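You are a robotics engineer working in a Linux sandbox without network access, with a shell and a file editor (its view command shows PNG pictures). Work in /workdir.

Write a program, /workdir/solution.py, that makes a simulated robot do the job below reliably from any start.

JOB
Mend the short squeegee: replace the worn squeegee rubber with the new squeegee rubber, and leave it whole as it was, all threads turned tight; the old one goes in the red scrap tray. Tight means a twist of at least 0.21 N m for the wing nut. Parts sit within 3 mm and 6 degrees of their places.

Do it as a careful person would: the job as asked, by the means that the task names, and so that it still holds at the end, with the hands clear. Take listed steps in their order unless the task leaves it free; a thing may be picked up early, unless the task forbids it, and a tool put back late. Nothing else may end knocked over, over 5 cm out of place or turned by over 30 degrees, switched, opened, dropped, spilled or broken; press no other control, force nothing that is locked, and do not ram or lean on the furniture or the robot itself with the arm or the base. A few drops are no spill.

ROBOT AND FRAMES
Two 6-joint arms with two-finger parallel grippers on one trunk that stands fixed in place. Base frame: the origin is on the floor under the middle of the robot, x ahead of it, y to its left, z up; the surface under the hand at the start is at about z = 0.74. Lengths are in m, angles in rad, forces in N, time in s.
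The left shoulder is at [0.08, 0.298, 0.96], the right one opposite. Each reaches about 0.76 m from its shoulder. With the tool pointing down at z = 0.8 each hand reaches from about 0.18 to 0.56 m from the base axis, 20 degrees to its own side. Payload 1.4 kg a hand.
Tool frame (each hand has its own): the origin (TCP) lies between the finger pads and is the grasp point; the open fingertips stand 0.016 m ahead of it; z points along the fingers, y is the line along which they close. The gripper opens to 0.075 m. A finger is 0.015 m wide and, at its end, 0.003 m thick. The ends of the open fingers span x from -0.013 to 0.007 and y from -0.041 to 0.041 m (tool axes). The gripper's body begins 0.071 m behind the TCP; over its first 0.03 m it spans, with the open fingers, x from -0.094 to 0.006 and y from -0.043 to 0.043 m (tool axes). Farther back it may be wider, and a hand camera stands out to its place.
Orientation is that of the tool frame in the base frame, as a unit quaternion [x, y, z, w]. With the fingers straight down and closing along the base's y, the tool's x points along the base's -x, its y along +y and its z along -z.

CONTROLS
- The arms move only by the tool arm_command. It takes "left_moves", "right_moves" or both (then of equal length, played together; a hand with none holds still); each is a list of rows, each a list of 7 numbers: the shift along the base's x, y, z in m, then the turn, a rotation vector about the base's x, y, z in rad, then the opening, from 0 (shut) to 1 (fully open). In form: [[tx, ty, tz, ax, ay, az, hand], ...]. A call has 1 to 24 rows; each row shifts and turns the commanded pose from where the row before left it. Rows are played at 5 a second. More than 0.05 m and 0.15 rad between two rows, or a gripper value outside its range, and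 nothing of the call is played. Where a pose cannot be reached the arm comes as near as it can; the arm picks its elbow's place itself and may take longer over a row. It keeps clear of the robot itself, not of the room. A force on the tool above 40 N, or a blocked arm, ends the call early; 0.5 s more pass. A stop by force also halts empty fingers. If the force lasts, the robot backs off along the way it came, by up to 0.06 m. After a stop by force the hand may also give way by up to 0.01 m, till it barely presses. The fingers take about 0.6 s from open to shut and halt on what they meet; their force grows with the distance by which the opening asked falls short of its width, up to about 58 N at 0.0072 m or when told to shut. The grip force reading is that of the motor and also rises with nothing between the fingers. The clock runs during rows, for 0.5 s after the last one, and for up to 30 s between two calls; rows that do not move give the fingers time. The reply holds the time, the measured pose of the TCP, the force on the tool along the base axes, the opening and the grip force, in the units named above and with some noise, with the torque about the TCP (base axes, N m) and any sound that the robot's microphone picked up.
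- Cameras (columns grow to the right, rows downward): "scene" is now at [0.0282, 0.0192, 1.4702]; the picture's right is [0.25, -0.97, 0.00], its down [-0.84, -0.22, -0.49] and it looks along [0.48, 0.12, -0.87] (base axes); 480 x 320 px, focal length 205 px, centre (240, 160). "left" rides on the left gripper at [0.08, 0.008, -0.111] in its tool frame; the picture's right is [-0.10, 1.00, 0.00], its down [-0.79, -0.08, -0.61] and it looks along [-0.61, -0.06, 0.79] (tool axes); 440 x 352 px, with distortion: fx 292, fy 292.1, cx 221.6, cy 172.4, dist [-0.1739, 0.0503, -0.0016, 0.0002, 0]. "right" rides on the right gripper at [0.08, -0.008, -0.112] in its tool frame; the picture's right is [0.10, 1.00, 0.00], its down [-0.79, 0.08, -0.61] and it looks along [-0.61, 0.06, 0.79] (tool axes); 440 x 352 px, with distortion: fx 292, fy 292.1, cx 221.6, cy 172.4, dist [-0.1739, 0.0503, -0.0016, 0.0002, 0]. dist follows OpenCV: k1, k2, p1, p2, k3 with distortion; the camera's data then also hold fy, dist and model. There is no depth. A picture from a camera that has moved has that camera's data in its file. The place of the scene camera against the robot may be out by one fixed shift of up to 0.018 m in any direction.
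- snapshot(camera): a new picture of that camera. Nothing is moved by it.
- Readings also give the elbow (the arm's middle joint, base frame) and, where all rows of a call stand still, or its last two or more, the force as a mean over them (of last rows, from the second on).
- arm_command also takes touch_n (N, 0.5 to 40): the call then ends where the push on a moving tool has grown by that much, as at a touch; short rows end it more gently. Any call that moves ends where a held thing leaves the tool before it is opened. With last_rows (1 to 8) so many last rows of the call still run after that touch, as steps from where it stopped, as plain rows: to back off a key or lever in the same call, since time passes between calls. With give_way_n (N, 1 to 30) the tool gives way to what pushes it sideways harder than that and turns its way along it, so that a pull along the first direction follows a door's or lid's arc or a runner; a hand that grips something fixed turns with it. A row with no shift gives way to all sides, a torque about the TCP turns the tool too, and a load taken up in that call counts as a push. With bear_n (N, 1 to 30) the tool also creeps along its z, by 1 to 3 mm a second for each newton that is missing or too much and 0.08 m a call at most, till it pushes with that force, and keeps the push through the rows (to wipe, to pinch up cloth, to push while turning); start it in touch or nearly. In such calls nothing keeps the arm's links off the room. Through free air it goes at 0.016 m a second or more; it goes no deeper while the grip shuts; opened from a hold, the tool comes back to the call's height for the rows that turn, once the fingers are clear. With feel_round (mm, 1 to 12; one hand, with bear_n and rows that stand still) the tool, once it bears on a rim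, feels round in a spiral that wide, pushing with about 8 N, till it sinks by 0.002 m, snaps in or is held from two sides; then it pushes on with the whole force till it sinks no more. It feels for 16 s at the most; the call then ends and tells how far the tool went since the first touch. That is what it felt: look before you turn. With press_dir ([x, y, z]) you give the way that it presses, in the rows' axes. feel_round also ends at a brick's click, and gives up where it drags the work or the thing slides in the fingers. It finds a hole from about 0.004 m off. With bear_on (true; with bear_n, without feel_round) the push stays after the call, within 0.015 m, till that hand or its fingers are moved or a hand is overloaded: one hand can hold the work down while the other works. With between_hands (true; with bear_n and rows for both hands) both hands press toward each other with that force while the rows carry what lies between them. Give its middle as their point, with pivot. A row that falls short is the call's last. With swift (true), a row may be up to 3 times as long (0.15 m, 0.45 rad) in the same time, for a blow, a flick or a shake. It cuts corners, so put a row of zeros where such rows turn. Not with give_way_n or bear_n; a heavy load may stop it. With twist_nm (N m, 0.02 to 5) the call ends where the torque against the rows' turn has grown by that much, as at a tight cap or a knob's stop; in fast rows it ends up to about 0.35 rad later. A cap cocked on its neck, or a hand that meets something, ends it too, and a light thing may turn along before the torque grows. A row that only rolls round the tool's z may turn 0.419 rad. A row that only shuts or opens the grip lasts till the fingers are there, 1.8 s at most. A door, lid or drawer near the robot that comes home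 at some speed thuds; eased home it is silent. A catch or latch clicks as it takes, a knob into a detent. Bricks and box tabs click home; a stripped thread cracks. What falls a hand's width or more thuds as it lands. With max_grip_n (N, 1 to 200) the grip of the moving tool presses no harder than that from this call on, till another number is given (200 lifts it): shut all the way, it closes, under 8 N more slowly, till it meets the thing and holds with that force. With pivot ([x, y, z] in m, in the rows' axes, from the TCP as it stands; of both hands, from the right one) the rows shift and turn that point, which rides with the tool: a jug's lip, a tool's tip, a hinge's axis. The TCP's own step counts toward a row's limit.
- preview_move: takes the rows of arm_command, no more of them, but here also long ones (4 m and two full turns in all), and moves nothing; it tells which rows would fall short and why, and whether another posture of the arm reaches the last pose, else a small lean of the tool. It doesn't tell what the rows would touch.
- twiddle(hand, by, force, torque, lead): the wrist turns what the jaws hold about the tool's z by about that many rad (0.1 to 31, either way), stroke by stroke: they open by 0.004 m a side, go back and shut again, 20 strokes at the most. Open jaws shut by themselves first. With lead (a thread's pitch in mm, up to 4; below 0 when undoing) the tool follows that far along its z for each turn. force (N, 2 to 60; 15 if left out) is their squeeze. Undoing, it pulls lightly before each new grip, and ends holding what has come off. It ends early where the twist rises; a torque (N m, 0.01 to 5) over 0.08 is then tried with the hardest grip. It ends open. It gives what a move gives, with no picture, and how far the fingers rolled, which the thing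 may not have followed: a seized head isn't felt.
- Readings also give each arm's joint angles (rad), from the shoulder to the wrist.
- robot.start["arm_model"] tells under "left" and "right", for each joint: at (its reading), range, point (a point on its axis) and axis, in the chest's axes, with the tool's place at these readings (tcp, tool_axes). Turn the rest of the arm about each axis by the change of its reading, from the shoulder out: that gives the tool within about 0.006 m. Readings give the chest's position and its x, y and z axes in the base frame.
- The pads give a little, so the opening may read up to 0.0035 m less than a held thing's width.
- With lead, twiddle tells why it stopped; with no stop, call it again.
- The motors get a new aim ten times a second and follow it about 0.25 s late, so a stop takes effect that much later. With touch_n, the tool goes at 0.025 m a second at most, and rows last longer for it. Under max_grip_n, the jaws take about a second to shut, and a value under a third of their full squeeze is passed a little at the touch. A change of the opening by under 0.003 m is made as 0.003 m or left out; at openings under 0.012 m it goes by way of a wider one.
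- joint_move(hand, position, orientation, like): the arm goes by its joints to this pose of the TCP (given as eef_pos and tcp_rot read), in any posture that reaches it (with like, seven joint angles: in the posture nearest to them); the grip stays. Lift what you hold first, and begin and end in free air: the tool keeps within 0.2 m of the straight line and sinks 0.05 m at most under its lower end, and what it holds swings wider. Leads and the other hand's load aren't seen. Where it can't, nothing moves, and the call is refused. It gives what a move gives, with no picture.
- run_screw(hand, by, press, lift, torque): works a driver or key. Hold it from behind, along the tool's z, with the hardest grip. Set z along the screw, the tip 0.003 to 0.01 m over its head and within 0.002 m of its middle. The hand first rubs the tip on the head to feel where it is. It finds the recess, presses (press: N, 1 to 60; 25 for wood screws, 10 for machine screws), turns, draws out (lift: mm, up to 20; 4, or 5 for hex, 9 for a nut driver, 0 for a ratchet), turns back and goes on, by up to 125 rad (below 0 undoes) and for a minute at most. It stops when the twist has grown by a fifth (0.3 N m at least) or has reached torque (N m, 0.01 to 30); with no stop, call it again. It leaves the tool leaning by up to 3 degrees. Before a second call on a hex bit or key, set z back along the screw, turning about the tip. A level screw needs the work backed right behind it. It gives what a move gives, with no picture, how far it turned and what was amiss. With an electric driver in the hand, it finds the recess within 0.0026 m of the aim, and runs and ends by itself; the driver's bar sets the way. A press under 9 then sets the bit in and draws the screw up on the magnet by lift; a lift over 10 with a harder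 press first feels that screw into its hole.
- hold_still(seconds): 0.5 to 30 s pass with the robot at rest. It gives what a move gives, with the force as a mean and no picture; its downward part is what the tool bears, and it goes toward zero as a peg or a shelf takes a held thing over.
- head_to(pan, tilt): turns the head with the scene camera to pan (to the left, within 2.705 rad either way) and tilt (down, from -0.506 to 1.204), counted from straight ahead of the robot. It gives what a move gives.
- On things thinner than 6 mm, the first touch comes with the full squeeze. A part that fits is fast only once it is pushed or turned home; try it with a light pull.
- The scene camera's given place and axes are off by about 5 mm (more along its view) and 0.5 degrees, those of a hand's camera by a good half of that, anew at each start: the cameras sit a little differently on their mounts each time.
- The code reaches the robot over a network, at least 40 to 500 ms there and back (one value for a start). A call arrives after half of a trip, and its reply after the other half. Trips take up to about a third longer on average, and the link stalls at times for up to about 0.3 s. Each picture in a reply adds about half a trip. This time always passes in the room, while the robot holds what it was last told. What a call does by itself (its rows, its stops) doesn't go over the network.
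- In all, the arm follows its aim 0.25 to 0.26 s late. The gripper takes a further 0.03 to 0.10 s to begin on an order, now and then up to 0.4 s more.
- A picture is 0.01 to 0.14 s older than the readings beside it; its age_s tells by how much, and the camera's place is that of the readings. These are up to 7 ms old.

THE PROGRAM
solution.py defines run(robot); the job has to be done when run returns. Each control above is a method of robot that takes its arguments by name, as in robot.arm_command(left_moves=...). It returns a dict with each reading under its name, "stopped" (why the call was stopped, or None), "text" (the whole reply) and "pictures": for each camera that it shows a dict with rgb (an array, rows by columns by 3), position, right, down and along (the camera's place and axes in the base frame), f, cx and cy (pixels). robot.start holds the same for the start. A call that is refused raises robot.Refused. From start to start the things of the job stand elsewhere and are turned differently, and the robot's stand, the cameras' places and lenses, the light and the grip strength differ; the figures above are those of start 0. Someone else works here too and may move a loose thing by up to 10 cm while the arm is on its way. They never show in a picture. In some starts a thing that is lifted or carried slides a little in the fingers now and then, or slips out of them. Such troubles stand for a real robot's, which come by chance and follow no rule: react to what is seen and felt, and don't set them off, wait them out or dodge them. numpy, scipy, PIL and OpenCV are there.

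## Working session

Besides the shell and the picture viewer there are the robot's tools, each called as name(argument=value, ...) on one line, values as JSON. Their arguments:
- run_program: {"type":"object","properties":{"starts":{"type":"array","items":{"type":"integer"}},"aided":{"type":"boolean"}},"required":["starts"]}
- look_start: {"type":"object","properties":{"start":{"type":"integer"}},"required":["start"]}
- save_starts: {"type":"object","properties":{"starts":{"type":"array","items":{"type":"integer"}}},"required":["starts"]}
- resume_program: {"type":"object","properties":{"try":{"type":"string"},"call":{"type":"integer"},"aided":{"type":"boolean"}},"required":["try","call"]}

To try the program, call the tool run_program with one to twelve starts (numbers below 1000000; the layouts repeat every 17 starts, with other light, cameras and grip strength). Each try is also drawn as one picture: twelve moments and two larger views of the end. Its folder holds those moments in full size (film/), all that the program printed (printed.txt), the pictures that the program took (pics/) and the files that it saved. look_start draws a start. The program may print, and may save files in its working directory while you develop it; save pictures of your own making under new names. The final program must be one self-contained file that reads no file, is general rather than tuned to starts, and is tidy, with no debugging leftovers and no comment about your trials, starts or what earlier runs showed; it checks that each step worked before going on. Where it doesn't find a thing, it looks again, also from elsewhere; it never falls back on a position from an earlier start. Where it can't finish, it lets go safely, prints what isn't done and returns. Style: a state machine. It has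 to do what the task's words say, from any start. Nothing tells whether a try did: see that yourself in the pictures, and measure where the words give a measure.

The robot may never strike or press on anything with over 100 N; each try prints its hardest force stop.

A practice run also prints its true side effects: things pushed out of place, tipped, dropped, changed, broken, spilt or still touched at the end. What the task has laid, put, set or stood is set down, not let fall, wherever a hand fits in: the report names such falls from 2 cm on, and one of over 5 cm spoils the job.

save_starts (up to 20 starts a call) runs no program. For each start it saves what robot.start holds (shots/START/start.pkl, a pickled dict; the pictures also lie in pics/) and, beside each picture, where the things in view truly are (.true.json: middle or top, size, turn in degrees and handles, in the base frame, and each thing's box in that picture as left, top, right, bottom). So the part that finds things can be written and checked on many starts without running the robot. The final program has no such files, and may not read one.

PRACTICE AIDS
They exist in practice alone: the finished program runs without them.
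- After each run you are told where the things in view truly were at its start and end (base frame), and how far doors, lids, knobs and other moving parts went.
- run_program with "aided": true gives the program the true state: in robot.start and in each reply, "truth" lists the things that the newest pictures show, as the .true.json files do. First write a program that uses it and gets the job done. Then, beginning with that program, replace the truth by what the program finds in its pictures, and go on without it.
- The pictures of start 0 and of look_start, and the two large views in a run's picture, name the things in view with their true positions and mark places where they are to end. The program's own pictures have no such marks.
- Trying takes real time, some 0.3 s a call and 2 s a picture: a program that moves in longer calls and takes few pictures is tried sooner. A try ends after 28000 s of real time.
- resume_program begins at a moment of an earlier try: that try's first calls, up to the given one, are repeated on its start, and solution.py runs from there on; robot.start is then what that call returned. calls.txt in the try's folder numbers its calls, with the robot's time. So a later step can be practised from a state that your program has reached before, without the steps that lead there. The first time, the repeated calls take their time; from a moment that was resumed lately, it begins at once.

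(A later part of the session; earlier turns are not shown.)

```bash
cd /workdir && sed -n '/^\[367\]/,/^\[404\]/p;/^\[448\]/,/^\[460\]/p' runs/056_start37/dev.txt | grep look | cut -c1-215; P=runs/056_start37/pics; ls $P | grep png | awk -F_ '$1>360 && $1<470' | tr '\n' ' '
```

```text
[367]    look r  [ -42.28 -147.07   67.07] miss [ 3.16  3.79  2.72  1.33 -0.2   0.39] F [ 2.8  2.  -2.2] w 0.0749 [('worn sque', [415, -113, 767], -91, 38), ('red scrap', [475, -230, 761], -90, 0)]
[370]    look r  [ -11.24 -128.1    47.76] miss [ 0.42  4.54 -0.8   0.99  0.3  -0.12] F [-0.2 -1.4  2. ] w 0.001 [('worn sque', [415, -113, 767], -91, 38), ('red scrap', [475, -230, 761], -90, 0)]
[379]    look r  [ -29.97 -122.52   99.7 ] miss [ 1.51 -0.94  0.3   0.07 -0.18 -0.53] F [-6.9 -3.2  0. ] w 0.0749 [('worn sque', [403, -113, 753], -93, 0), ('red scrap', [475, -230, 761], -90, 0)]
[381]    look r  [ -55.49 -148.45   76.76] miss [ 1.8   6.82  1.74  1.3  -0.11  0.74] F [ 1.7  1.7 -2.1] w 0.0749 [('worn sque', [403, -113, 753], -93, 0), ('red scrap', [475, -230, 761], -90, 0)]
[384]    look r  [ -53.98 -145.69   32.19] miss [ 0.55  4.33 -2.72  0.96  0.5   0.38] F [ 0.2 -0.9  3. ] w 0.0611 [('worn sque', [403, -113, 753], -93, 0), ('red scrap', [475, -230, 761], -90, 0)]
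[386]    look r  [ -54.08 -144.75   25.63] miss [  0.84   4.08 -11.08   1.83   0.71   0.13] F [-5.68 -0.94 25.61] w 0.0605 [('worn sque', [403, -113, 753], -93, 0), ('red scrap', [476, -230, 761], -90, 0)]
[392]    look r  [ -46.07 -122.83   90.94] miss [ 5.03 -0.5   9.06 -1.02 -0.64 -0.75] F [ 4.2  1.8 -0.1] w 0.0749 [('worn sque', [403, -113, 753], -93, 0), ('red scrap', [476, -230, 761], -90, 0)]
[394]    look r  [ -55.88 -143.8    70.06] miss [ 2.24  2.23  8.46  0.5  -0.59 -0.03] F [ 1.5  2.1 -1.1] w 0.0749 [('worn sque', [403, -113, 753], -93, 0), ('red scrap', [476, -230, 761], -90, 0)]
[397]    look r  [ -57.7  -144.75   24.66] miss [ 4.3   3.13  4.88  0.76 -1.09 -0.14] F [-0.3  0.9  1.2] w 0.0611 [('worn sque', [403, -113, 753], -93, 0), ('red scrap', [476, -230, 761], -90, 0)]
[399]    look r  [ -59.33 -144.58   14.47] miss [ 5.98  3.44  0.23  0.51 -1.38 -0.07] F [-0.89 -0.77  4.14] w 0.0608 [('worn sque', [403, -113, 753], -93, 0), ('red scrap', [476, -230, 761], -90, 0)]
[401]    look r  [ -61.33 -143.56    4.56] miss [ 7.99  2.46 -1.89  0.35 -1.88  0.13] F [-5.56 -2.15 12.33] w 0.0605 [('worn sque', [403, -113, 753], -93, 0), ('red scrap', [476, -230, 761], -90, 0)]
[406]    look r  [-55.98 -29.64  23.  ] miss [ 7.7   2.57  4.04 -0.12 -1.32 -0.69] F [-0.1 -0.8  1.6] w 0.008 [('worn sque', [403, -113, 753], -93, 0), ('red scrap', [478, -230, 761], -91, 0)]
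[421]    look r  [ -51.04 -262.63   90.36] miss [ 3.32 -0.73  9.64 -1.59 -0.52 -0.92] F [ 2.1  0.7 -2.9] w 0.0749 [('worn sque', [386, -226, 753], -98, 0), ('red scrap', [478, -230, 761], -91, 0)]
[423]    look r  [ -73.01 -257.08   72.05] miss [ 1.4   1.88  5.9   0.52 -0.51 -0.11] F [-4.1  0.6 -0.4] w 0.0749 [('worn sque', [386, -226, 753], -98, 0), ('red scrap', [478, -230, 761], -91, 0)]
[426]    look r  [ -75.05 -258.15   24.84] miss [ 3.06  3.32  5.11  0.33 -0.75 -0.6 ] F [-0.8  0.4  2.3] w 0.0611 [('worn sque', [386, -226, 753], -98, 0), ('red scrap', [478, -230, 761], -91, 0)]
[428]    look r  [ -72.73 -256.67   12.06] miss [ 1.05  2.48  1.84  0.3  -0.62 -0.28] F [ 0.27 -0.68  2.23] w 0.0611 [('worn sque', [386, -226, 753], -98, 0), ('red scrap', [478, -230, 761], -91, 0)]
[430]    look r  [ -73.7  -255.33    3.71] miss [ 1.72  1.13 -1.71  0.24 -0.29  0.2 ] F [ 0.03 -0.57  5.94] w 0.0608 [('worn sque', [386, -226, 753], -98, 0), ('red scrap', [478, -230, 761], -91, 0)]
[432]    look r  [ -72.14 -255.12    3.44] miss [ 0.16  0.92 -1.44  0.16 -0.14  0.2 ] F [-1.18 -0.83  7.48] w 0.0442 [('worn sque', [386, -226, 754], -98, 0), ('red scrap', [478, -230, 761], -91, 0)]
[440]    look r  [ -73.39 -255.14   48.52] miss [ 1.25  0.02  1.48 -0.09 -0.24 -0.33] F [ 0.56  0.64 -4.25] w 0.0442 [('worn sque', [385, -226, 798], -97, 0), ('red scrap', [478, -230, 761], -91, 0)]
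[443]    look r  [ -38.51 -222.     48.5 ] miss [ 2.28  3.76  1.94  0.11 -0.59  0.2 ] F [-0.5  -0.18 -0.15] w 0.0582 [('worn sque', [414, -193, 765], -91, 34), ('red scrap', [478, -230, 761], -91, 0)]
[446]    look r  [ -28.21 -201.19   94.73] miss [ 3.71  1.19  5.27 -1.19 -0.07 -0.51] F [-4.9 -1.7 -0.7] w 0.0749 [('worn sque', [414, -193, 765], -91, 34), ('red scrap', [478, -230, 761], -91, 0)]
[448]    look r  [ -45.28 -223.66   66.98] miss [ 3.5   2.39  5.76  0.51 -0.59 -0.04] F [-3.5  0.3 -0.4] w 0.0749 [('worn sque', [414, -193, 765], -91, 34), ('red scrap', [478, -230, 761], -91, 0)]
[448]    look r  [ -45.28 -223.66   66.98] miss [ 3.5   2.39  5.76  0.51 -0.59 -0.04] F [-3.5  0.3 -0.4] w 0.0749 [('worn sque', [414, -193, 765], -91, 34), ('red scrap', [478, -230, 761], -91, 0)]
[451]    look r  [ -16.07 -208.8    41.35] miss [ 4.72  4.12  4.91  0.54 -0.83  0.04] F [-0.9 -0.3  3.1] w 0.0019 [('worn sque', [414, -193, 765], -91, 34), ('red scrap', [478, -230, 761], -91, 0)]
[451]    look r  [ -16.07 -208.8    41.35] miss [ 4.72  4.12  4.91  0.54 -0.83  0.04] F [-0.9 -0.3  3.1] w 0.0019 [('worn sque', [414, -193, 765], -91, 34), ('red scrap', [478, -230, 761], -91, 0)]
[460]    look r  [ -33.53 -202.81   95.18] miss [ 4.23 -1.57  4.82 -1.24 -0.1  -0.9 ] F [-5.6 -1.4 -0.4] w 0.0749 [('worn sque', [397, -192, 766], -89, 35), ('red scrap', [461, -226, 761], -89, 0)]
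[460]    look r  [ -33.53 -202.81   95.18] miss [ 4.23 -1.57  4.82 -1.24 -0.1  -0.9 ] F [-5.6 -1.4 -0.4] w 0.0749 [('worn sque', [397, -192, 766], -89, 35), ('red scrap', [461, -226, 761], -89, 0)]
[462]    look r  [ -60.84 -222.23   67.42] miss [ 0.96  3.07  5.15  0.71 -0.48 -0.01] F [-2.9  0.4  1.2] w 0.0749 [('worn sque', [397, -192, 766], -89, 35), ('red scrap', [461, -226, 761], -89, 0)]
[465]    look r  [ -32.7  -207.57   40.84] miss [ 4.12  5.79  5.39  0.52 -0.78 -0.14] F [-0.4 -0.3  1.9] w 0.0019 [('worn sque', [397, -192, 766], -89, 35), ('red scrap', [461, -226, 761], -89, 0)]
[474]    look r  [ -50.05 -200.49   95.12] miss [ 3.54 -1.55  4.88 -1.3  -0.08 -1.  ] F [-6.2 -0.6 -0.5] w 0.0749 [('worn sque', [379, -191, 766], -86, 35), ('red scrap', [445, -222, 761], -86, 0)]
[476]    look r  [ -75.06 -220.41   66.66] miss [0.45 1.12 5.18 0.63 0.06 0.18] F [1.3 0.1 1. ] w 0.0749 [('worn sque', [379, -191, 766], -86, 35), ('red scrap', [445, -222, 761], -86, 0)]
[479]    look r  [ -49.1  -200.21   41.91] miss [ 3.06  0.28  4.55 -0.66  0.7  -0.69] F [0.2 0.1 2.5] w 0.001 [('worn sque', [379, -191, 766], -86, 35), ('red scrap', [445, -222, 761], -86, 0)]
[488]    look r  [ -67.03 -203.92   91.5 ] miss [ 3.2   2.71  8.5  -0.56 -0.02  0.49] F [-0.6 -0.6 -2.1] w 0.0749 [('worn sque', [365, -192, 766], -83, 37), ('red scrap', [431, -221, 761], -83, 0)]
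[490]    look r  [ -93.27 -185.8    63.41] miss [ 1.53  0.91  7.24 -1.01  0.91 -0.87] F [ 4.5  2.  -1.7] w 0.0749 [('worn sque', [365, -192, 766], -83, 37), ('red scrap', [431, -221, 761], -83, 0)]
[493]    look r  [ -63.99 -200.43   42.55] miss [ 3.31  0.97  4.52 -0.98  0.69 -0.18] F [0.  0.7 2.9] w 0.0016 [('worn sque', [365, -192, 766], -83, 37), ('red scrap', [431, -221, 761], -83, 0)]
[502]    look r  [ -81.41 -205.18   92.04] miss [ 3.03  3.59  7.96 -0.74 -0.21  0.53] F [-1.1 -1.2 -1.8] w 0.0749 [('worn sque', [349, -194, 766], -80, 36), ('red scrap', [417, -221, 761], -80, 0)]
[504]    look r  [-111.38 -189.1    64.07] miss [ 2.66  1.    7.11 -1.07  0.81 -0.57] F [ 3.3  0.5 -0.7] w 0.0749 [('worn sque', [349, -194, 766], -80, 36), ('red scrap', [417, -221, 761], -80, 0)]
[507]    look r  [-112.69 -187.89   36.22] miss [ 3.95  0.98  6.36 -0.97  0.63 -0.44] F [-0.1 -0.4  3.2] w 0.0611 [('worn sque', [349, -194, 766], -80, 36), ('red scrap', [417, -221, 761], -80, 0)]
[509]    look r  [-110.38 -187.4    25.59] miss [ 1.73  0.37  1.85 -0.39  0.15 -0.04] F [-2.88 -2.14  1.36] w 0.0611 [('worn sque', [349, -194, 766], -80, 36), ('red scrap', [417, -221, 761], -80, 0)]
[511]    look r  [-108.65 -187.37   15.2 ] miss [-0.2   0.17 -0.28 -0.06  0.18 -0.01] F [-0.85 -0.87  2.18] w 0.0611 [('worn sque', [349, -194, 766], -80, 36), ('red scrap', [417, -221, 761], -80, 0)]
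[519]    look r  [ -77.96 -197.35   93.92] miss [-16.83  -5.5    6.08  -4.38  -0.09   1.38] F [-5.  -0.8 -0.1] w 0.0746 [('worn sque', [350, -193, 768], -79, 44), ('red scrap', [414, -221, 761], -78, 0)]
[521]    look r  [ -82.5  -217.81   63.11] miss [-18.18  -3.78   6.03   0.84  -3.88   0.41] F [-4.6  0.2  1.3] w 0.0746 [('worn sque', [350, -193, 768], -79, 44), ('red scrap', [414, -221, 761], -78, 0)]
[524]    look r  [ -60.07 -197.01   45.84] miss [-17.32  -1.69   4.28   0.81  -4.35   0.09] F [-1.1 -0.7  1.6] w 0.0019 [('worn sque', [350, -193, 768], -79, 44), ('red scrap', [414, -221, 761], -78, 0)]
[533]    look r  [ -76.66 -193.72   94.04] miss [-17.19  -8.29   5.96  -4.82  -0.11   0.46] F [-4.1 -0.9 -0.5] w 0.0746 [('worn sque', [351, -193, 768], -78, 44), ('red scrap', [414, -221, 761], -78, 0)]
[535]    look r  [ -82.64 -217.95   63.21] miss [-18.04  -3.48   6.07   1.02  -3.89   0.87] F [-5.  -0.3  0.4] w 0.0746 [('worn sque', [351, -193, 768], -78, 44), ('red scrap', [414, -221, 761], -78, 0)]
[538]    look r  [ -60.2  -197.29   45.36] miss [-16.87  -1.09   4.32   0.89  -4.36   0.22] F [-1.3 -0.7  1.9] w 0.0029 [('worn sque', [351, -193, 768], -78, 44), ('red scrap', [414, -221, 761], -78, 0)]
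[547]    look r  [ -75.85 -193.22   95.36] miss [-17.79  -8.51   4.64  -5.2   -0.33   0.24] F [-4.6 -0.6 -0.8] w 0.0749 [('worn sque', [350, -193, 768], -79, 43), ('red scrap', [415, -221, 761], -78, 0)]
[549]    look r  [ -81.5  -218.28   65.5 ] miss [-19.02  -3.39   3.67   0.93  -3.64   0.63] F [-1.8  0.5  0.6] w 0.0749 [('worn sque', [350, -193, 768], -79, 43), ('red scrap', [415, -221, 761], -78, 0)]
[552]    look r  [ -59.11 -196.69   45.78] miss [-17.96  -1.83   4.06   0.91  -4.27   0.15] F [-1.4 -1.1  2.4] w 0.0019 [('worn sque', [350, -193, 768], -79, 43), ('red scrap', [415, -221, 761], -78, 0)]
[561]    look r  [ -77.16 -193.82   93.84] miss [-16.58  -8.02   6.16  -5.22  -0.2    0.19] F [-4.6 -0.2  0.1] w 0.0749 [('worn sque', [349, -194, 767], -79, 40), ('red scrap', [415, -221, 761], -79, 0)]
[563]    look r  [ -83.36 -219.67   64.93] miss [-18.08  -2.79   4.22   0.74  -3.73   0.36] F [-5.1 -0.9  0.7] w 0.0749 [('worn sque', [349, -194, 767], -79, 40), ('red scrap', [415, -221, 761], -79, 0)]
[566]    look r  [ -59.71 -198.05   43.66] miss [-18.23  -0.57   4.39   0.96  -4.41   0.15] F [-0.8 -1.2  1.4] w 0.0016 [('worn sque', [349, -194, 767], -79, 40), ('red scrap', [415, -221, 761], -79, 0)]
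[575]    look r  [ -77.24 -194.16   94.34] miss [-17.74  -7.88   5.66  -4.88  -0.52   0.15] F [-4.9 -1.1  0.1] w 0.0749 [('worn sque', [339, -195, 767], -76, 42), ('red scrap', [405, -221, 761], -76, 0)]
[577]    look r UNSURE [ -93.55 -220.86   62.28] miss [-17.2   -3.33   6.38   1.31  -4.04   0.48] F [-4.5  0.1  0.7] w 0.0749 [('worn sque', [339, -195, 767], -76, 42), ('red scrap', [405, -221, 761], -76, 0)]
[580]    look r UNSURE [ -97.74 -222.89   39.55] miss [-15.03  -1.42   6.42   1.13  -4.56   0.24] F [-1.1  0.8  2.9] w 0.0611 [('worn sque', [339, -195, 767], -76, 42), ('red scrap', [405, -221, 761], -76, 0)]
[582]    look r UNSURE [-110.19 -225.79   25.96] miss [-2.54  0.24  2.88  0.56 -2.35  0.07] F [ 3.96  0.66 -1.84] w 0.0611 [('worn sque', [339, -195, 767], -76, 42), ('red scrap', [405, -221, 761], -76, 0)]
[584]    look r UNSURE [-112.43 -224.69   16.92] miss [-0.91  0.43 -0.79  0.21 -0.86  0.41] F [ 3.22 -0.3  -1.21] w 0.0611 [('worn sque', [339, -195, 767], -76, 42), ('red scrap', [405, -221, 761], -76, 0)]
[592]    look r  [ -91.12 -195.77   95.92] miss [-16.9   -7.32   4.08  -5.31  -0.59   0.52] F [-5.2 -2.  -0.8] w 0.0749 [('worn sque', [333, -196, 771], -76, 90), ('red scrap', [395, -224, 761], -76, 0)]
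[594]    look r  [-114.71 -188.67   62.31] miss [-19.37  -5.89   6.05  -1.7    4.67   0.14] F [-3.1 -2.8 -0.2] w 0.0749 [('worn sque', [333, -196, 771], -76, 90), ('red scrap', [395, -224, 761], -76, 0)]
[597]    look r  [ -90.4  -197.71   53.24] miss [-19.17  -6.12   5.19  -1.41   4.33   0.83] F [ 0.9 -0.5  1.9] w 0.001 [('worn sque', [333, -196, 771], -76, 90), ('red scrap', [395, -224, 761], -76, 0)]
[606]    look r  [-109.43 -202.2    94.75] miss [-17.72  -5.84   5.25  -4.6   -0.13   1.5 ] F [-3.8 -0.8 -0.3] w 0.0749 [('worn sque', [305, -203, 753], -76, 180), ('red scrap', [395, -224, 761], -76, 0)]
[608]    look r UNSURE [-135.01 -192.35   69.08] miss [-20.09  -4.05   8.93  -1.45   4.64   0.09] F [-4.6 -2.4  0.1] w 0.0749 [('worn sque', [305, -203, 753], -76, 180), ('red scrap', [395, -224, 761], -76, 0)]
[611]    look r UNSURE [-132.4  -229.47   24.38] miss [-13.99  -2.15   6.11   1.16  -4.83   0.4 ] F [-1.6  0.5  1.5] w 0.0611 [('worn sque', [305, -203, 753], -76, 180), ('red scrap', [395, -224, 761], -76, 0)]
[613]    look r UNSURE [-141.94 -229.26   11.61] miss [-7.69 -0.97  1.61  0.2  -1.27 -0.2 ] F [ 4.14 -0.25 -1.35] w 0.0611 [('worn sque', [305, -203, 753], -76, 180), ('red scrap', [393, -224, 761], -76, 0)]
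[615]    look r UNSURE [-142.64 -228.44    5.97] miss [-6.36 -1.7  -3.2   0.01 -0.49 -0.14] F [-0.69 -0.43 13.93] w 0.0608 [('worn sque', [305, -203, 753], -76, 180), ('red scrap', [392, -224, 761], -76, 0)]
[619]    look r  [-161.92 -114.47   21.2 ] miss [-14.04  -5.31   4.31   0.38  -4.67   0.22] F [-0.2 -0.2  2.3] w 0.0086 [('worn sque', [306, -203, 753], -76, 180), ('red scrap', [392, -224, 761], -76, 0)]
[633]    look r  [-129.81 -286.91   91.38] miss [-15.97  -6.66   8.62  -5.31   0.3    0.36] F [ 0.5  0.7 -2.4] w 0.0746 [('worn sque', [317, -254, 753], -80, 180), ('red scrap', [392, -224, 761], -76, 0)]
[635]    look r  [-115.76 -283.04   72.65] miss [-19.44   0.05   5.3    0.9   -3.47   0.95] F [-3.4 -0.4 -0.1] w 0.0746 [('worn sque', [317, -254, 753], -80, 180), ('red scrap', [392, -224, 761], -76, 0)]
[638]    look r UNSURE [-118.97 -280.49   24.57] miss [-16.59  -2.31   5.98   0.8   -4.54   0.29] F [-0.3 -1.1  1.7] w 0.0605 [('worn sque', [317, -254, 753], -80, 180), ('red scrap', [392, -224, 761], -76, 0)]
[640]    look r UNSURE [-132.73 -280.37   10.82] miss [-6.71 -0.77  2.36  0.37 -1.47  0.19] F [ 3.99  0.17 -1.49] w 0.0608 [('worn sque', [317, -254, 753], -80, 180), ('red scrap', [390, -225, 761], -77, 0)]
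[642]    look r UNSURE [-132.67 -281.65    6.27] miss [-6.01 -0.78 -3.24  0.01 -0.93  0.16] F [-1.82  0.22 12.54] w 0.0605 [('worn sque', [317, -254, 753], -80, 180), ('red scrap', [389, -225, 761], -77, 0)]
[646]    look r  [-141.98 -164.46   20.71] miss [-15.38  -6.22   4.88   0.01  -4.7    0.28] F [-0.3 -0.4  1.8] w 0.0083 [('worn sque', [318, -254, 753], -80, 180), ('red scrap', [389, -225, 761], -77, 0)]
[660]    look r  [-129.87 -299.55   91.32] miss [-16.43  -7.19   8.68  -5.18   0.58   0.38] F [ 0.7 -0.3 -2.6] w 0.0746 [('worn sque', [323, -268, 753], -81, 180), ('red scrap', [390, -225, 761], -77, 0)]
[662]    look r UNSURE [-114.05 -294.03   72.17] miss [-15.47  -2.26   6.66   1.02  -4.01   0.67] F [-3.5 -0.8  0.4] w 0.0746 [('worn sque', [323, -268, 753], -81, 180), ('red scrap', [390, -225, 761], -77, 0)]
[665]    look r UNSURE [-117.49 -297.42   28.98] miss [-14.13  -2.08   6.07   0.84  -4.77   0.68] F [-1.7 -0.4  3.2] w 0.0608 [('worn sque', [323, -268, 753], -81, 180), ('red scrap', [390, -225, 761], -77, 0)]
< truncated lines 76-106 >
....0602 [('worn sque', [326, -268, 753], -80, 180), ('red scrap', [390, -225, 761], -77, 0)]
[790]    look r  [-142.88 -281.27  100.62] miss [ 2.69  1.01 -0.62  0.28  0.23 -0.59] F [ 0.2 -0.2 -2.6] w 0.0749 [('worn sque', [326, -268, 753], -80, 180), ('red scrap', [391, -225, 761], -77, 0)]
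[792]    look r  [-125.1  -310.47   80.38] miss [ 0.9   2.44 -1.74  0.28  1.39  0.59] F [-3.6  1.9 -0.3] w 0.0749 [('worn sque', [326, -268, 753], -80, 180), ('red scrap', [391, -225, 761], -77, 0)]
[795]    look r  [-130.18 -296.54   33.43] miss [ 3.14  0.13 -2.15 -1.03  0.92 -0.16] F [0.8 0.4 1.4] w 0.0611 [('worn sque', [326, -268, 753], -80, 180), ('red scrap', [391, -225, 761], -77, 0)]
[797]    look r UNSURE [-134.98 -298.75   15.37] miss [ 8.29  3.35 -0.9   0.36 -1.44  0.13] F [-1.78 -0.34  5.02] w 0.0608 [('worn sque', [326, -268, 753], -80, 180), ('red scrap', [391, -225, 761], -77, 0)]
[799]    look r UNSURE [-137.77 -298.15    2.47] miss [ 9.72  1.8  -0.87  0.7  -2.28 -0.15] F [-5.62 -2.02 16.99] w 0.0605 [('worn sque', [325, -268, 753], -80, 180), ('red scrap', [392, -225, 761], -77, 0)]
[801]    look r UNSURE [-137.48 -297.96    1.53] miss [ 7.29  2.27 -0.37  0.92 -1.31  0.39] F [-4.21 -0.68 22.27] w 0.0602 [('worn sque', [325, -268, 753], -80, 180), ('red scrap', [392, -225, 761], -77, 0)]
[803]    look r UNSURE [-137.39 -298.73    1.11] miss [ 7.49  3.02 -0.7   0.81 -0.68  0.44] F [-4.79  0.43 24.32] w 0.0602 [('worn sque', [325, -268, 753], -80, 180), ('red scrap', [392, -225, 761], -77, 0)]
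[805]    look r UNSURE [-137.51 -298.65    0.94] miss [ 7.39  1.93 -0.45  0.74 -0.06  0.57] F [-2.12  0.75 24.93] w 0.0605 [('worn sque', [325, -268, 753], -80, 180), ('red scrap', [392, -225, 761], -77, 0)]
[807]    look r UNSURE [-137.66 -299.04    0.67] miss [ 7.66  2.39 -0.01  0.7   0.02  0.48] F [-0.04  2.03 28.97] w 0.0611 [('worn sque', [325, -268, 753], -80, 180), ('red scrap', [392, -225, 761], -77, 0)]
[809]    look r UNSURE [-137.31 -298.7     0.65] miss [ 6.99  1.71 -0.3   0.67 -0.1   0.24] F [-5.33  0.41 28.41] w 0.0611 [('worn sque', [325, -268, 753], -80, 180), ('red scrap', [392, -225, 761], -77, 0)]
[811]    look r UNSURE [-137.57 -298.52    0.52] miss [ 7.58  2.07 -0.52  0.59  0.05  0.3 ] F [-1.34  0.95 30.15] w 0.0611 [('worn sque', [325, -268, 753], -80, 180), ('red scrap', [392, -225, 761], -77, 0)]
[813]    look r UNSURE [-137.81 -298.91    0.42] miss [ 7.52  2.43 -0.35  0.39 -0.08  0.41] F [-1.22  1.86 31.14] w 0.0611 [('worn sque', [325, -268, 753], -80, 180), ('red scrap', [392, -225, 761], -77, 0)]
[818]    look r  [-148.47 -281.08   99.49] miss [ 3.68  0.29  0.51  0.08  0.25 -0.58] F [ 0.7 -0.4 -2.9] w 0.0749 [('worn sque', [325, -268, 753], -80, 180), ('red scrap', [401, -221, 761], -75, 0)]
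[820]    look r UNSURE [-130.25 -313.02   77.97] miss [ 4.62  4.15 -1.19  0.5   0.8   0.6 ] F [-3.9  2.  -1. ] w 0.0749 [('worn sque', [325, -268, 753], -80, 180), ('red scrap', [401, -221, 761], -75, 0)]
[823]    look r UNSURE [-140.73 -264.72   36.6 ] miss [ 4.45  2.14 -2.35  0.52 -0.87 -0.42] F [-0.3 -0.1  2.4] w 0.0611 [('worn sque', [325, -268, 753], -80, 180), ('red scrap', [401, -221, 761], -75, 0)]
[825]    look r UNSURE [-136.07 -263.71   15.14] miss [ 0.98  2.33  0.7   0.46 -0.74  0.01] F [-2.9  -1.05  1.42] w 0.0611 [('worn sque', [325, -268, 753], -80, 180), ('red scrap', [401, -221, 761], -75, 0)]
[827]    look r UNSURE [-134.33 -261.48    3.38] miss [-0.06  0.18 -0.79  0.09 -0.14  0.13] F [-0.43 -0.9   3.21] w 0.0611 [('worn sque', [325, -268, 753], -80, 180), ('red scrap', [401, -221, 761], -75, 0)]
[829]    look r UNSURE [-134.46 -261.45    3.41] miss [ 0.07  0.15 -0.82  0.09 -0.08  0.04] F [ 0.18 -0.6   3.16] w 0.0442 [('worn sque', [326, -268, 754], -81, 180), ('red scrap', [401, -221, 761], -75, 0)]
[837]    look r UNSURE [-133.55 -260.76   50.04] miss [-0.91 -0.69 -0.04 -0.11  0.1  -0.14] F [ 1.   -0.17 -4.07] w 0.0442 [('worn sque', [326, -267, 800], -80, 180), ('red scrap', [401, -221, 761], -75, 0)]
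[840]    look r  [ -21.29 -222.72   53.38] miss [ 1.08  0.3  -2.97 -0.3  -0.29 -0.02] F [-4.99 -1.28  0.45] w 0.0582 [('worn sque', [429, -227, 771], -85, 158), ('red scrap', [401, -221, 761], -75, 0)]
[843]    look r  [ -38.91 -241.98   99.23] miss [ 7.41  1.98  0.77  0.81 -0.31  0.62] F [ 4.5  2.2 -0.6] w 0.0749 [('worn sque', [429, -227, 771], -85, 158), ('red scrap', [401, -221, 761], -75, 0)]
[845]    look r  [ -27.56 -271.13   80.46] miss [ 1.11  2.06 -2.65  0.23  0.92  0.77] F [-5.8  0.2 -0.5] w 0.0749 [('worn sque', [429, -227, 771], -85, 158), ('red scrap', [401, -221, 761], -75, 0)]
[848]    look r  [  -1.24 -237.73   49.99] miss [ 4.79  2.46 -3.29  0.17  0.77 -0.  ] F [-0.7  0.   2.8] w 0.0019 [('worn sque', [429, -227, 771], -85, 158), ('red scrap', [401, -221, 761], -75, 0)]
[857]    look r  [ -39.59 -237.82  102.13] miss [ 3.02 -0.44 -2.13  0.04  0.72 -0.67] F [-4.7 -1.6 -0.8] w 0.0746 [('worn sque', [407, -229, 769], -82, 157), ('red scrap', [386, -221, 761], -78, 0)]
[859]    look r  [ -49.22 -271.91   87.54] miss [ 1.6   3.65 -2.79 -0.13  1.25  0.72] F [-5.2  1.2  0.1] w 0.0746 [('worn sque', [407, -229, 769], -82, 157), ('red scrap', [386, -221, 761], -78, 0)]
[862]    look r  [ -23.09 -240.66   52.8 ] miss [ 3.16  5.37 -2.92 -0.14  1.06 -0.07] F [-1.  -1.   0.8] w 0.0022 [('worn sque', [407, -229, 769], -82, 157), ('red scrap', [386, -221, 761], -78, 0)]
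[871]    look r  [ -60.05 -240.65  101.1 ] miss [ 2.75  0.56 -1.1   0.19  0.64 -0.32] F [-5.6 -1.8  0.1] w 0.0746 [('worn sque', [404, -228, 757], -79, 180), ('red scrap', [385, -221, 761], -78, 0)]
[873]    look r  [ -48.52 -271.7    80.26] miss [ 1.7   3.13 -1.75  0.21  1.19  0.51] F [-4.4  0.6  0.3] w 0.0746 [('worn sque', [404, -228, 757], -79, 180), ('red scrap', [385, -221, 761], -78, 0)]
[876]    look r  [ -58.79 -222.52   39.76] miss [ 3.19  1.17 -3.99  0.36 -0.6  -0.46] F [0.7 0.5 3.3] w 0.0608 [('worn sque', [404, -228, 757], -79, 180), ('red scrap', [385, -221, 761], -78, 0)]
[878]    look r  [ -59.18 -222.43   27.05] miss [ 2.81  2.08 -3.11  0.38 -0.71 -0.  ] F [-2.25 -1.18 10.04] w 0.0605 [('worn sque', [404, -228, 757], -79, 180), ('red scrap', [385, -221, 761], -78, 0)]
[880]    look r  [ -52.38 -220.42   24.64] miss [ -3.83   0.39 -12.81  -0.01   0.96   0.25] F [-4.7  -3.6  29.51] w 0.0605 [('worn sque', [409, -227, 765], -79, 163), ('red scrap', [391, -220, 773], -78, 17)]
[883]    look r  [ -69.73 -240.91   99.49] miss [ 5.58  1.1   0.51  1.22 -0.16  0.64] F [ 2.2  0.6 -2.1] w 0.0746 [('worn sque', [406, -227, 757], -79, 180), ('red scrap', [386, -221, 761], -78, 0)]
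[885]    look r  [ -47.31 -270.64   81.31] miss [ 1.28  3.06 -2.41  0.25  1.43  0.69] F [-5.6  0.6 -0.1] w 0.0746 [('worn sque', [406, -227, 757], -79, 180), ('red scrap', [386, -221, 761], -78, 0)]
[888]    look r  [ -59.49 -222.31   39.13] miss [ 5.32  1.73 -3.26  0.36 -0.69 -0.36] F [-1.9 -0.1  1.9] w 0.0608 [('worn sque', [406, -227, 757], -79, 180), ('red scrap', [386, -221, 761], -78, 0)]
[890]    look r  [ -55.21 -221.35   23.67] miss [ 0.42  1.58 -0.45  0.26 -0.38  0.23] F [-0.74 -0.55  2.21] w 0.0608 [('worn sque', [406, -227, 757], -79, 180), ('red scrap', [386, -221, 761], -78, 0)]
[892]    look r  [ -53.67 -220.56    9.67] miss [-0.8   0.12 -0.41 -0.01 -0.03  0.24] F [-0.51  0.5   2.36] w 0.0608 [('worn sque', [406, -227, 757], -79, 180), ('red scrap', [386, -221, 761], -78, 0)]
[899]    look r  [ -66.84 -242.03   98.56] miss [ 4.76  2.41  1.44  0.9  -0.23  0.86] F [ 1.4  1.3 -2. ] w 0.0749 [('worn sque', [406, -228, 757], -78, 180), ('red scrap', [384, -221, 761], -78, 0)]
[901]    look r  [ -45.35 -270.6    77.31] miss [0.77 2.36 0.19 0.16 1.44 0.71] F [-5.5  0.5  0.4] w 0.0749 [('worn sque', [406, -228, 757], -78, 180), ('red scrap', [384, -221, 761], -78, 0)]
[904]    look r  [ -57.58 -219.98   38.31] miss [ 3.41 -0.72 -3.06 -0.21 -0.77  0.01] F [ 0.1 -0.5  2. ] w 0.0611 [('worn sque', [406, -228, 757], -78, 180), ('red scrap', [384, -221, 761], -78, 0)]
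[906]    look r  [ -57.18 -220.1    21.62] miss [ 2.06  0.66  0.52 -0.4  -0.23  0.16] F [-0.61 -0.63  2.1 ] w 0.0611 [('worn sque', [406, -228, 757], -78, 180), ('red scrap', [384, -221, 761], -78, 0)]
[908]    look r  [ -55.31 -220.18    9.22] miss [ 0.06  0.37  0.3  -0.2  -0.17  0.2 ] F [-0.55 -0.51  2.29] w 0.0611 [('worn sque', [406, -228, 757], -78, 180), ('red scrap', [384, -221, 761], -78, 0)]
[915]    look r  [ -66.12 -241.78   99.06] miss [3.96 1.52 0.94 0.81 0.34 0.59] F [ 0.8  1.  -2.7] w 0.0749 [('worn sque', [404, -228, 757], -78, 180), ('red scrap', [383, -221, 761], -78, 0)]
[917]    look r  [ -47.21 -272.11   79.41] miss [ 0.29  3.95 -1.18  0.19  1.4   0.83] F [-0.1  0.   0.9] w 0.0749 [('worn sque', [404, -228, 757], -78, 180), ('red scrap', [383, -221, 761], -78, 0)]
[920]    look r  [ -50.94 -257.09   37.7 ] miss [ 2.82  0.63 -2.13 -0.79  0.82  0.17] F [-2.  -0.1  1. ] w 0.0611 [('worn sque', [404, -228, 757], -78, 180), ('red scrap', [383, -221, 761], -78, 0)]
[922]    look r  [ -49.7  -257.83   23.62] miss [ 2.14  2.2  -0.69 -0.17  0.04  0.14] F [-4.44 -0.89  1.21] w 0.0611 [('worn sque', [404, -228, 757], -78, 180), ('red scrap', [383, -221, 761], -78, 0)]
[924]    look r  [ -48.51 -253.88   10.66] miss [ 0.69 -0.7  -0.59 -0.22  0.26  0.06] F [-0.08 -0.54  2.08] w 0.0611 [('worn sque', [404, -228, 757], -78, 180), ('red scrap', [383, -221, 761], -78, 0)]
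[931]    look r  [ -66.56 -239.3   100.51] miss [ 3.62  0.56 -0.51  0.12  0.61 -0.18] F [-2.5 -0.9 -1.5] w 0.0749 [('worn sque', [404, -228, 757], -78, 180), ('red scrap', [382, -221, 761], -78, 0)]
[933]    look r  [ -47.46 -270.55   80.15] miss [ 0.24  2.73 -1.4  -0.    1.55  0.67] F [-2.   0.1  1. ] w 0.0749 [('worn sque', [404, -228, 757], -78, 180), ('red scrap', [382, -221, 761], -78, 0)]
[936]    look r  [ -63.22 -208.64   37.31] miss [ 4.43 -0.69 -2.11 -0.34 -0.75  0.22] F [ 0.  -0.5  2.1] w 0.0611 [('worn sque', [404, -228, 757], -78, 180), ('red scrap', [382, -221, 761], -78, 0)]
[938]    look r  [ -61.18 -208.35   22.11] miss [ 1.52  0.17 -0.85 -0.48 -0.44  0.21] F [-0.7  -0.39  2.13] w 0.0611 [('worn sque', [404, -228, 757], -78, 180), ('red scrap', [382, -221, 761], -78, 0)]
[940]    look r  [ -60.24 -208.62    8.23] miss [ 0.75 -0.07  0.34 -0.11 -0.12  0.03] F [-1.98 -1.48  1.49] w 0.0611 [('worn sque', [404, -228, 757], -78, 180), ('red scrap', [382, -221, 761], -78, 0)]
[947]    look r  [ -67.48 -241.3   101.96] miss [ 2.94  0.88 -1.96  0.95  0.91  0.64] F [-3.1 -0.9  0.4] w 0.0749 [('worn sque', [402, -228, 757], -78, 180), ('red scrap', [381, -221, 761], -78, 0)]
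[949]    look r  [ -50.07 -271.98   79.26] miss [ 1.32  3.96 -0.59  0.44  1.36  0.82] F [-4.3  0.3  0.6] w 0.0749 [('worn sque', [402, -228, 757], -78, 180), ('red scrap', [381, -221, 761], -78, 0)]
[952]    look r  [ -61.86 -222.5    37.72] miss [ 4.06  1.36 -2.35  0.37 -0.69 -0.13] F [0.4 0.2 2.7] w 0.0611 [('worn sque', [402, -228, 757], -78, 180), ('red scrap', [381, -221, 761], -78, 0)]
[954]    look r  [ -60.1  -221.94   23.07] miss [ 1.3   1.37 -0.27  0.2  -0.47  0.07] F [-0.07 -0.21  2.59] w 0.0611 [('worn sque', [402, -228, 757], -78, 180), ('red scrap', [381, -221, 761], -78, 0)]
[956]    look r  [ -57.54 -221.19   10.58] miss [-0.72  0.75 -0.27  0.29  0.01 -0.11] F [-2.08 -0.85  2.26] w 0.0611 [('worn sque', [402, -228, 757], -78, 180), ('red scrap', [381, -221, 761], -78, 0)]
[958]    look r  [ -58.36 -221.      8.59] miss [-0.33  0.11  0.57  0.17 -0.16  0.2 ] F [-0.18 -0.23  1.84] w 0.0611 [('worn sque', [402, -228, 757], -78, 180), ('red scrap', [381, -221, 761], -78, 0)]
[965]    look r  [ -72.96 -242.61   99.35] miss [ 6.86  1.73  0.65  0.99 -0.29  0.6 ] F [ 4.9  1.8 -0.6] w 0.0749 [('worn sque', [401, -228, 757], -78, 180), ('red scrap', [380, -222, 761], -78, 0)]
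[967]    look r  [ -52.04 -271.79   79.99] miss [ 2.52  3.23 -2.1   0.19  1.39  0.91] F [-6.2  1.1  0.8] w 0.0749 [('worn sque', [401, -228, 757], -78, 180), ('red scrap', [380, -222, 761], -78, 0)]
[970]    look r  [ -53.54 -257.63   37.39] miss [ 2.33  1.12 -1.86 -0.74  0.73 -0.02] F [0.7 0.6 3.3] w 0.0611 [('worn sque', [401, -228, 757], -78, 180), ('red scrap', [380, -222, 761], -78, 0)]
[972]    look r  [ -51.89 -257.89   23.97] miss [ 1.52  0.31 -0.88 -0.48  0.39 -0.03] F [-0.73 -0.26  2.35] w 0.0611 [('worn sque', [401, -228, 757], -78, 180), ('red scrap', [380, -222, 761], -78, 0)]
[974]    look r  [ -50.59 -257.4     9.71] miss [ 0.13  0.28  0.43 -0.25  0.12  0.19] F [-0.86 -0.82  2.47] w 0.0611 [('worn sque', [401, -228, 757], -78, 180), ('red scrap', [380, -222, 761], -78, 0)]
[981]    look r  [ -69.29 -242.03   98.43] miss [ 3.55  0.63  1.57  0.13  0.1  -0.21] F [ 1.2 -0.2 -3.3] w 0.0749 [('worn sque', [401, -228, 757], -78, 180), ('red scrap', [379, -222, 761], -78, 0)]
[983]    look r  [ -51.68 -272.49   80.68] miss [ 1.62  4.02 -2.26  0.02  1.38  0.53] F [-3.8  1.1  0.9] w 0.0749 [('worn sque', [401, -228, 757], -78, 180), ('red scrap', [379, -222, 761], -78, 0)]
[986]    look r  [ -64.03 -222.01   38.06] miss [ 5.03  0.63 -3.04 -0.15 -0.56 -0.02] F [-0.4  0.3  2.4] w 0.0611 [('worn sque', [401, -228, 757], -78, 180), ('red scrap', [379, -222, 761], -78, 0)]
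[988]    look r  [ -61.01 -220.78   22.43] miss [ 0.56  0.   -0.84 -0.16 -0.28  0.28] F [-0.25 -0.86  2.35] w 0.0611 [('worn sque', [401, -228, 757], -78, 180), ('red scrap', [379, -222, 761], -78, 0)]
[990]    look r  [ -61.04 -220.06    8.9 ] miss [ 0.9  -0.74  0.21 -0.2  -0.58 -0.04] F [-1.36 -1.03  1.9 ] w 0.0611 [('worn sque', [401, -228, 757], -78, 180), ('red scrap', [379, -222, 761], -78, 0)]
[997]    look r  [ -70.8  -242.55   99.56] miss [3.45 1.83 0.44 0.68 0.46 0.56] F [ 1.1  1.3 -3.6] w 0.0749 [('worn sque', [399, -228, 757], -78, 180), ('red scrap', [378, -222, 761], -78, 0)]
[999]    look r  [ -50.36 -273.77   79.34] miss [-0.92  4.87 -1.18  0.33  1.38  0.85] F [-4.   0.7  0.3] w 0.0749 [('worn sque', [399, -228, 757], -78, 180), ('red scrap', [378, -222, 761], -78, 0)]
[1002]    look r  [ -55.7  -258.17   38.31] miss [ 2.58  1.13 -2.59 -0.82  0.6   0.01] F [-2.7 -0.3  1.6] w 0.0611 [('worn sque', [399, -228, 757], -78, 180), ('red scrap', [378, -222, 761], -78, 0)]
[1004]    look r  [ -53.21 -258.45   21.61] miss [ 0.6   1.96  1.37 -0.53  0.49  0.28] F [-1.86 -0.71  1.92] w 0.0611 [('worn sque', [399, -228, 757], -78, 180), ('red scrap', [378, -222, 761], -78, 0)]
[1006]    look r  [ -53.85 -255.1    10.87] miss [ 1.17 -0.23 -0.87 -0.15 -0.1  -0.13] F [-2.71 -0.86  1.8 ] w 0.0611 [('worn sque', [399, -228, 757], -78, 180), ('red scrap', [378, -222, 761], -78, 0)]
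390_right.png 394_right.png 396_right.png 398_right.png 400_right.png 407_right.png 412_right.png 415_right.png 417_right.png 420_right.png 429_right.png 431_right.png 435_right.png 437_right.png 443_right.png 445_right.png 448_right.png 450_right.png 452_right.png 457_right.png 
```

```bash
cd /workdir; ls; wc -l src/*; cat build.sh; cat solution.py
```

```text
__pycache__
build.sh
core.py
dev.py
dev.txt
devlib.py
e1.py
e10.py
e11.py
e12.py
e2.py
e3.py
e4.py
e5.py
e6.py
e7.py
e8.py
e9.py
ed.py
kin.py
lg.sh
mont.py
my
pics
replay.py
runs
shots
solution.py
src
src_dbg
src_v1
src_v2
start0
t_b2.py
t_b3.py
t_b4.py
t_b5.py
t_b6.py
t_ba.py
t_bar.py
t_body.py
t_cal.py
t_cc.py
t_cc2.py
t_col.py
t_fing.py
t_fing2.py
t_kin.py
t_map.py
t_nf.py
t_nf2.py
t_nut.py
t_off.py
t_post.py
t_r9.py
t_r9b.py
t_r9c.py
t_reach.py
t_reach2.py
t_reach3.py
t_reg.py
t_sc.py
t_sl.py
t_slab.py
t_st.py
t_st2.py
t_stud.py
t_tip.py
t_tray.py
t_tw.py
t_wide.py
t_z.py
vis.py
zoom.py
   153 src/a_base.py
   320 src/b_view.py
   172 src/c_board.py
   261 src/d_arm.py
   196 src/e_cell.py
   290 src/f_parts.py
   669 src/g_job.py
  2061 total
#!/bin/bash
cd /workdir; cat src/[a-y]_*.py > core.py
import sys; sys.path.insert(0,'/workdir')
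from devlib import *
def run(robot):
    robot=Spy(robot)
    try:
        job=load('/workdir/runs/047_start37/s_341.pkl',robot); WATCH[job.state]=('worn','bar','tray')
        T=frame((-0.085+0.0115,-0.22,0))
        job.set_down(job.pick(job.old,T),T)
        for part,moves in ((job.old,[(0.004,0,(-0.02,0)),(0.008,0,(0.02,0)),(0.004,10,(0,0.02))]),(job.bar,[(0.004,0,(-0.015,0)),(0.008,0,(0.015,0))])):
            for press,lean,d in moves:
                hand=job.hands[1]; job.find_again(part)
                top=apply(part.T@part.middle,(0,0,part.half[2]))
                pose=np.r_[top,yaw_of(part.T),lean*DEG]
                job.travel(hand,pose+(0,0,0.015,0,0),0.06); job.look(hand)
                hand.correct(pose+(0,0,0.006,0,0)); log('lowered',job.lower(hand,pose-(0,0,0.002,0,0)))
                job.keep_place(hand); hand.move(hand.shifted(z=-press),rest=2); job.look(hand)
                hand.move(hand.shifted(*d),pace=0.003,rest=2); job.look(hand)
                job.keep_place(hand); hand.move(hand.shifted(z=0.01),rest=1); job.look(hand); log('### moved',press,lean,d)
    except Exception: log(traceback.format_exc()); print('EXC')
```

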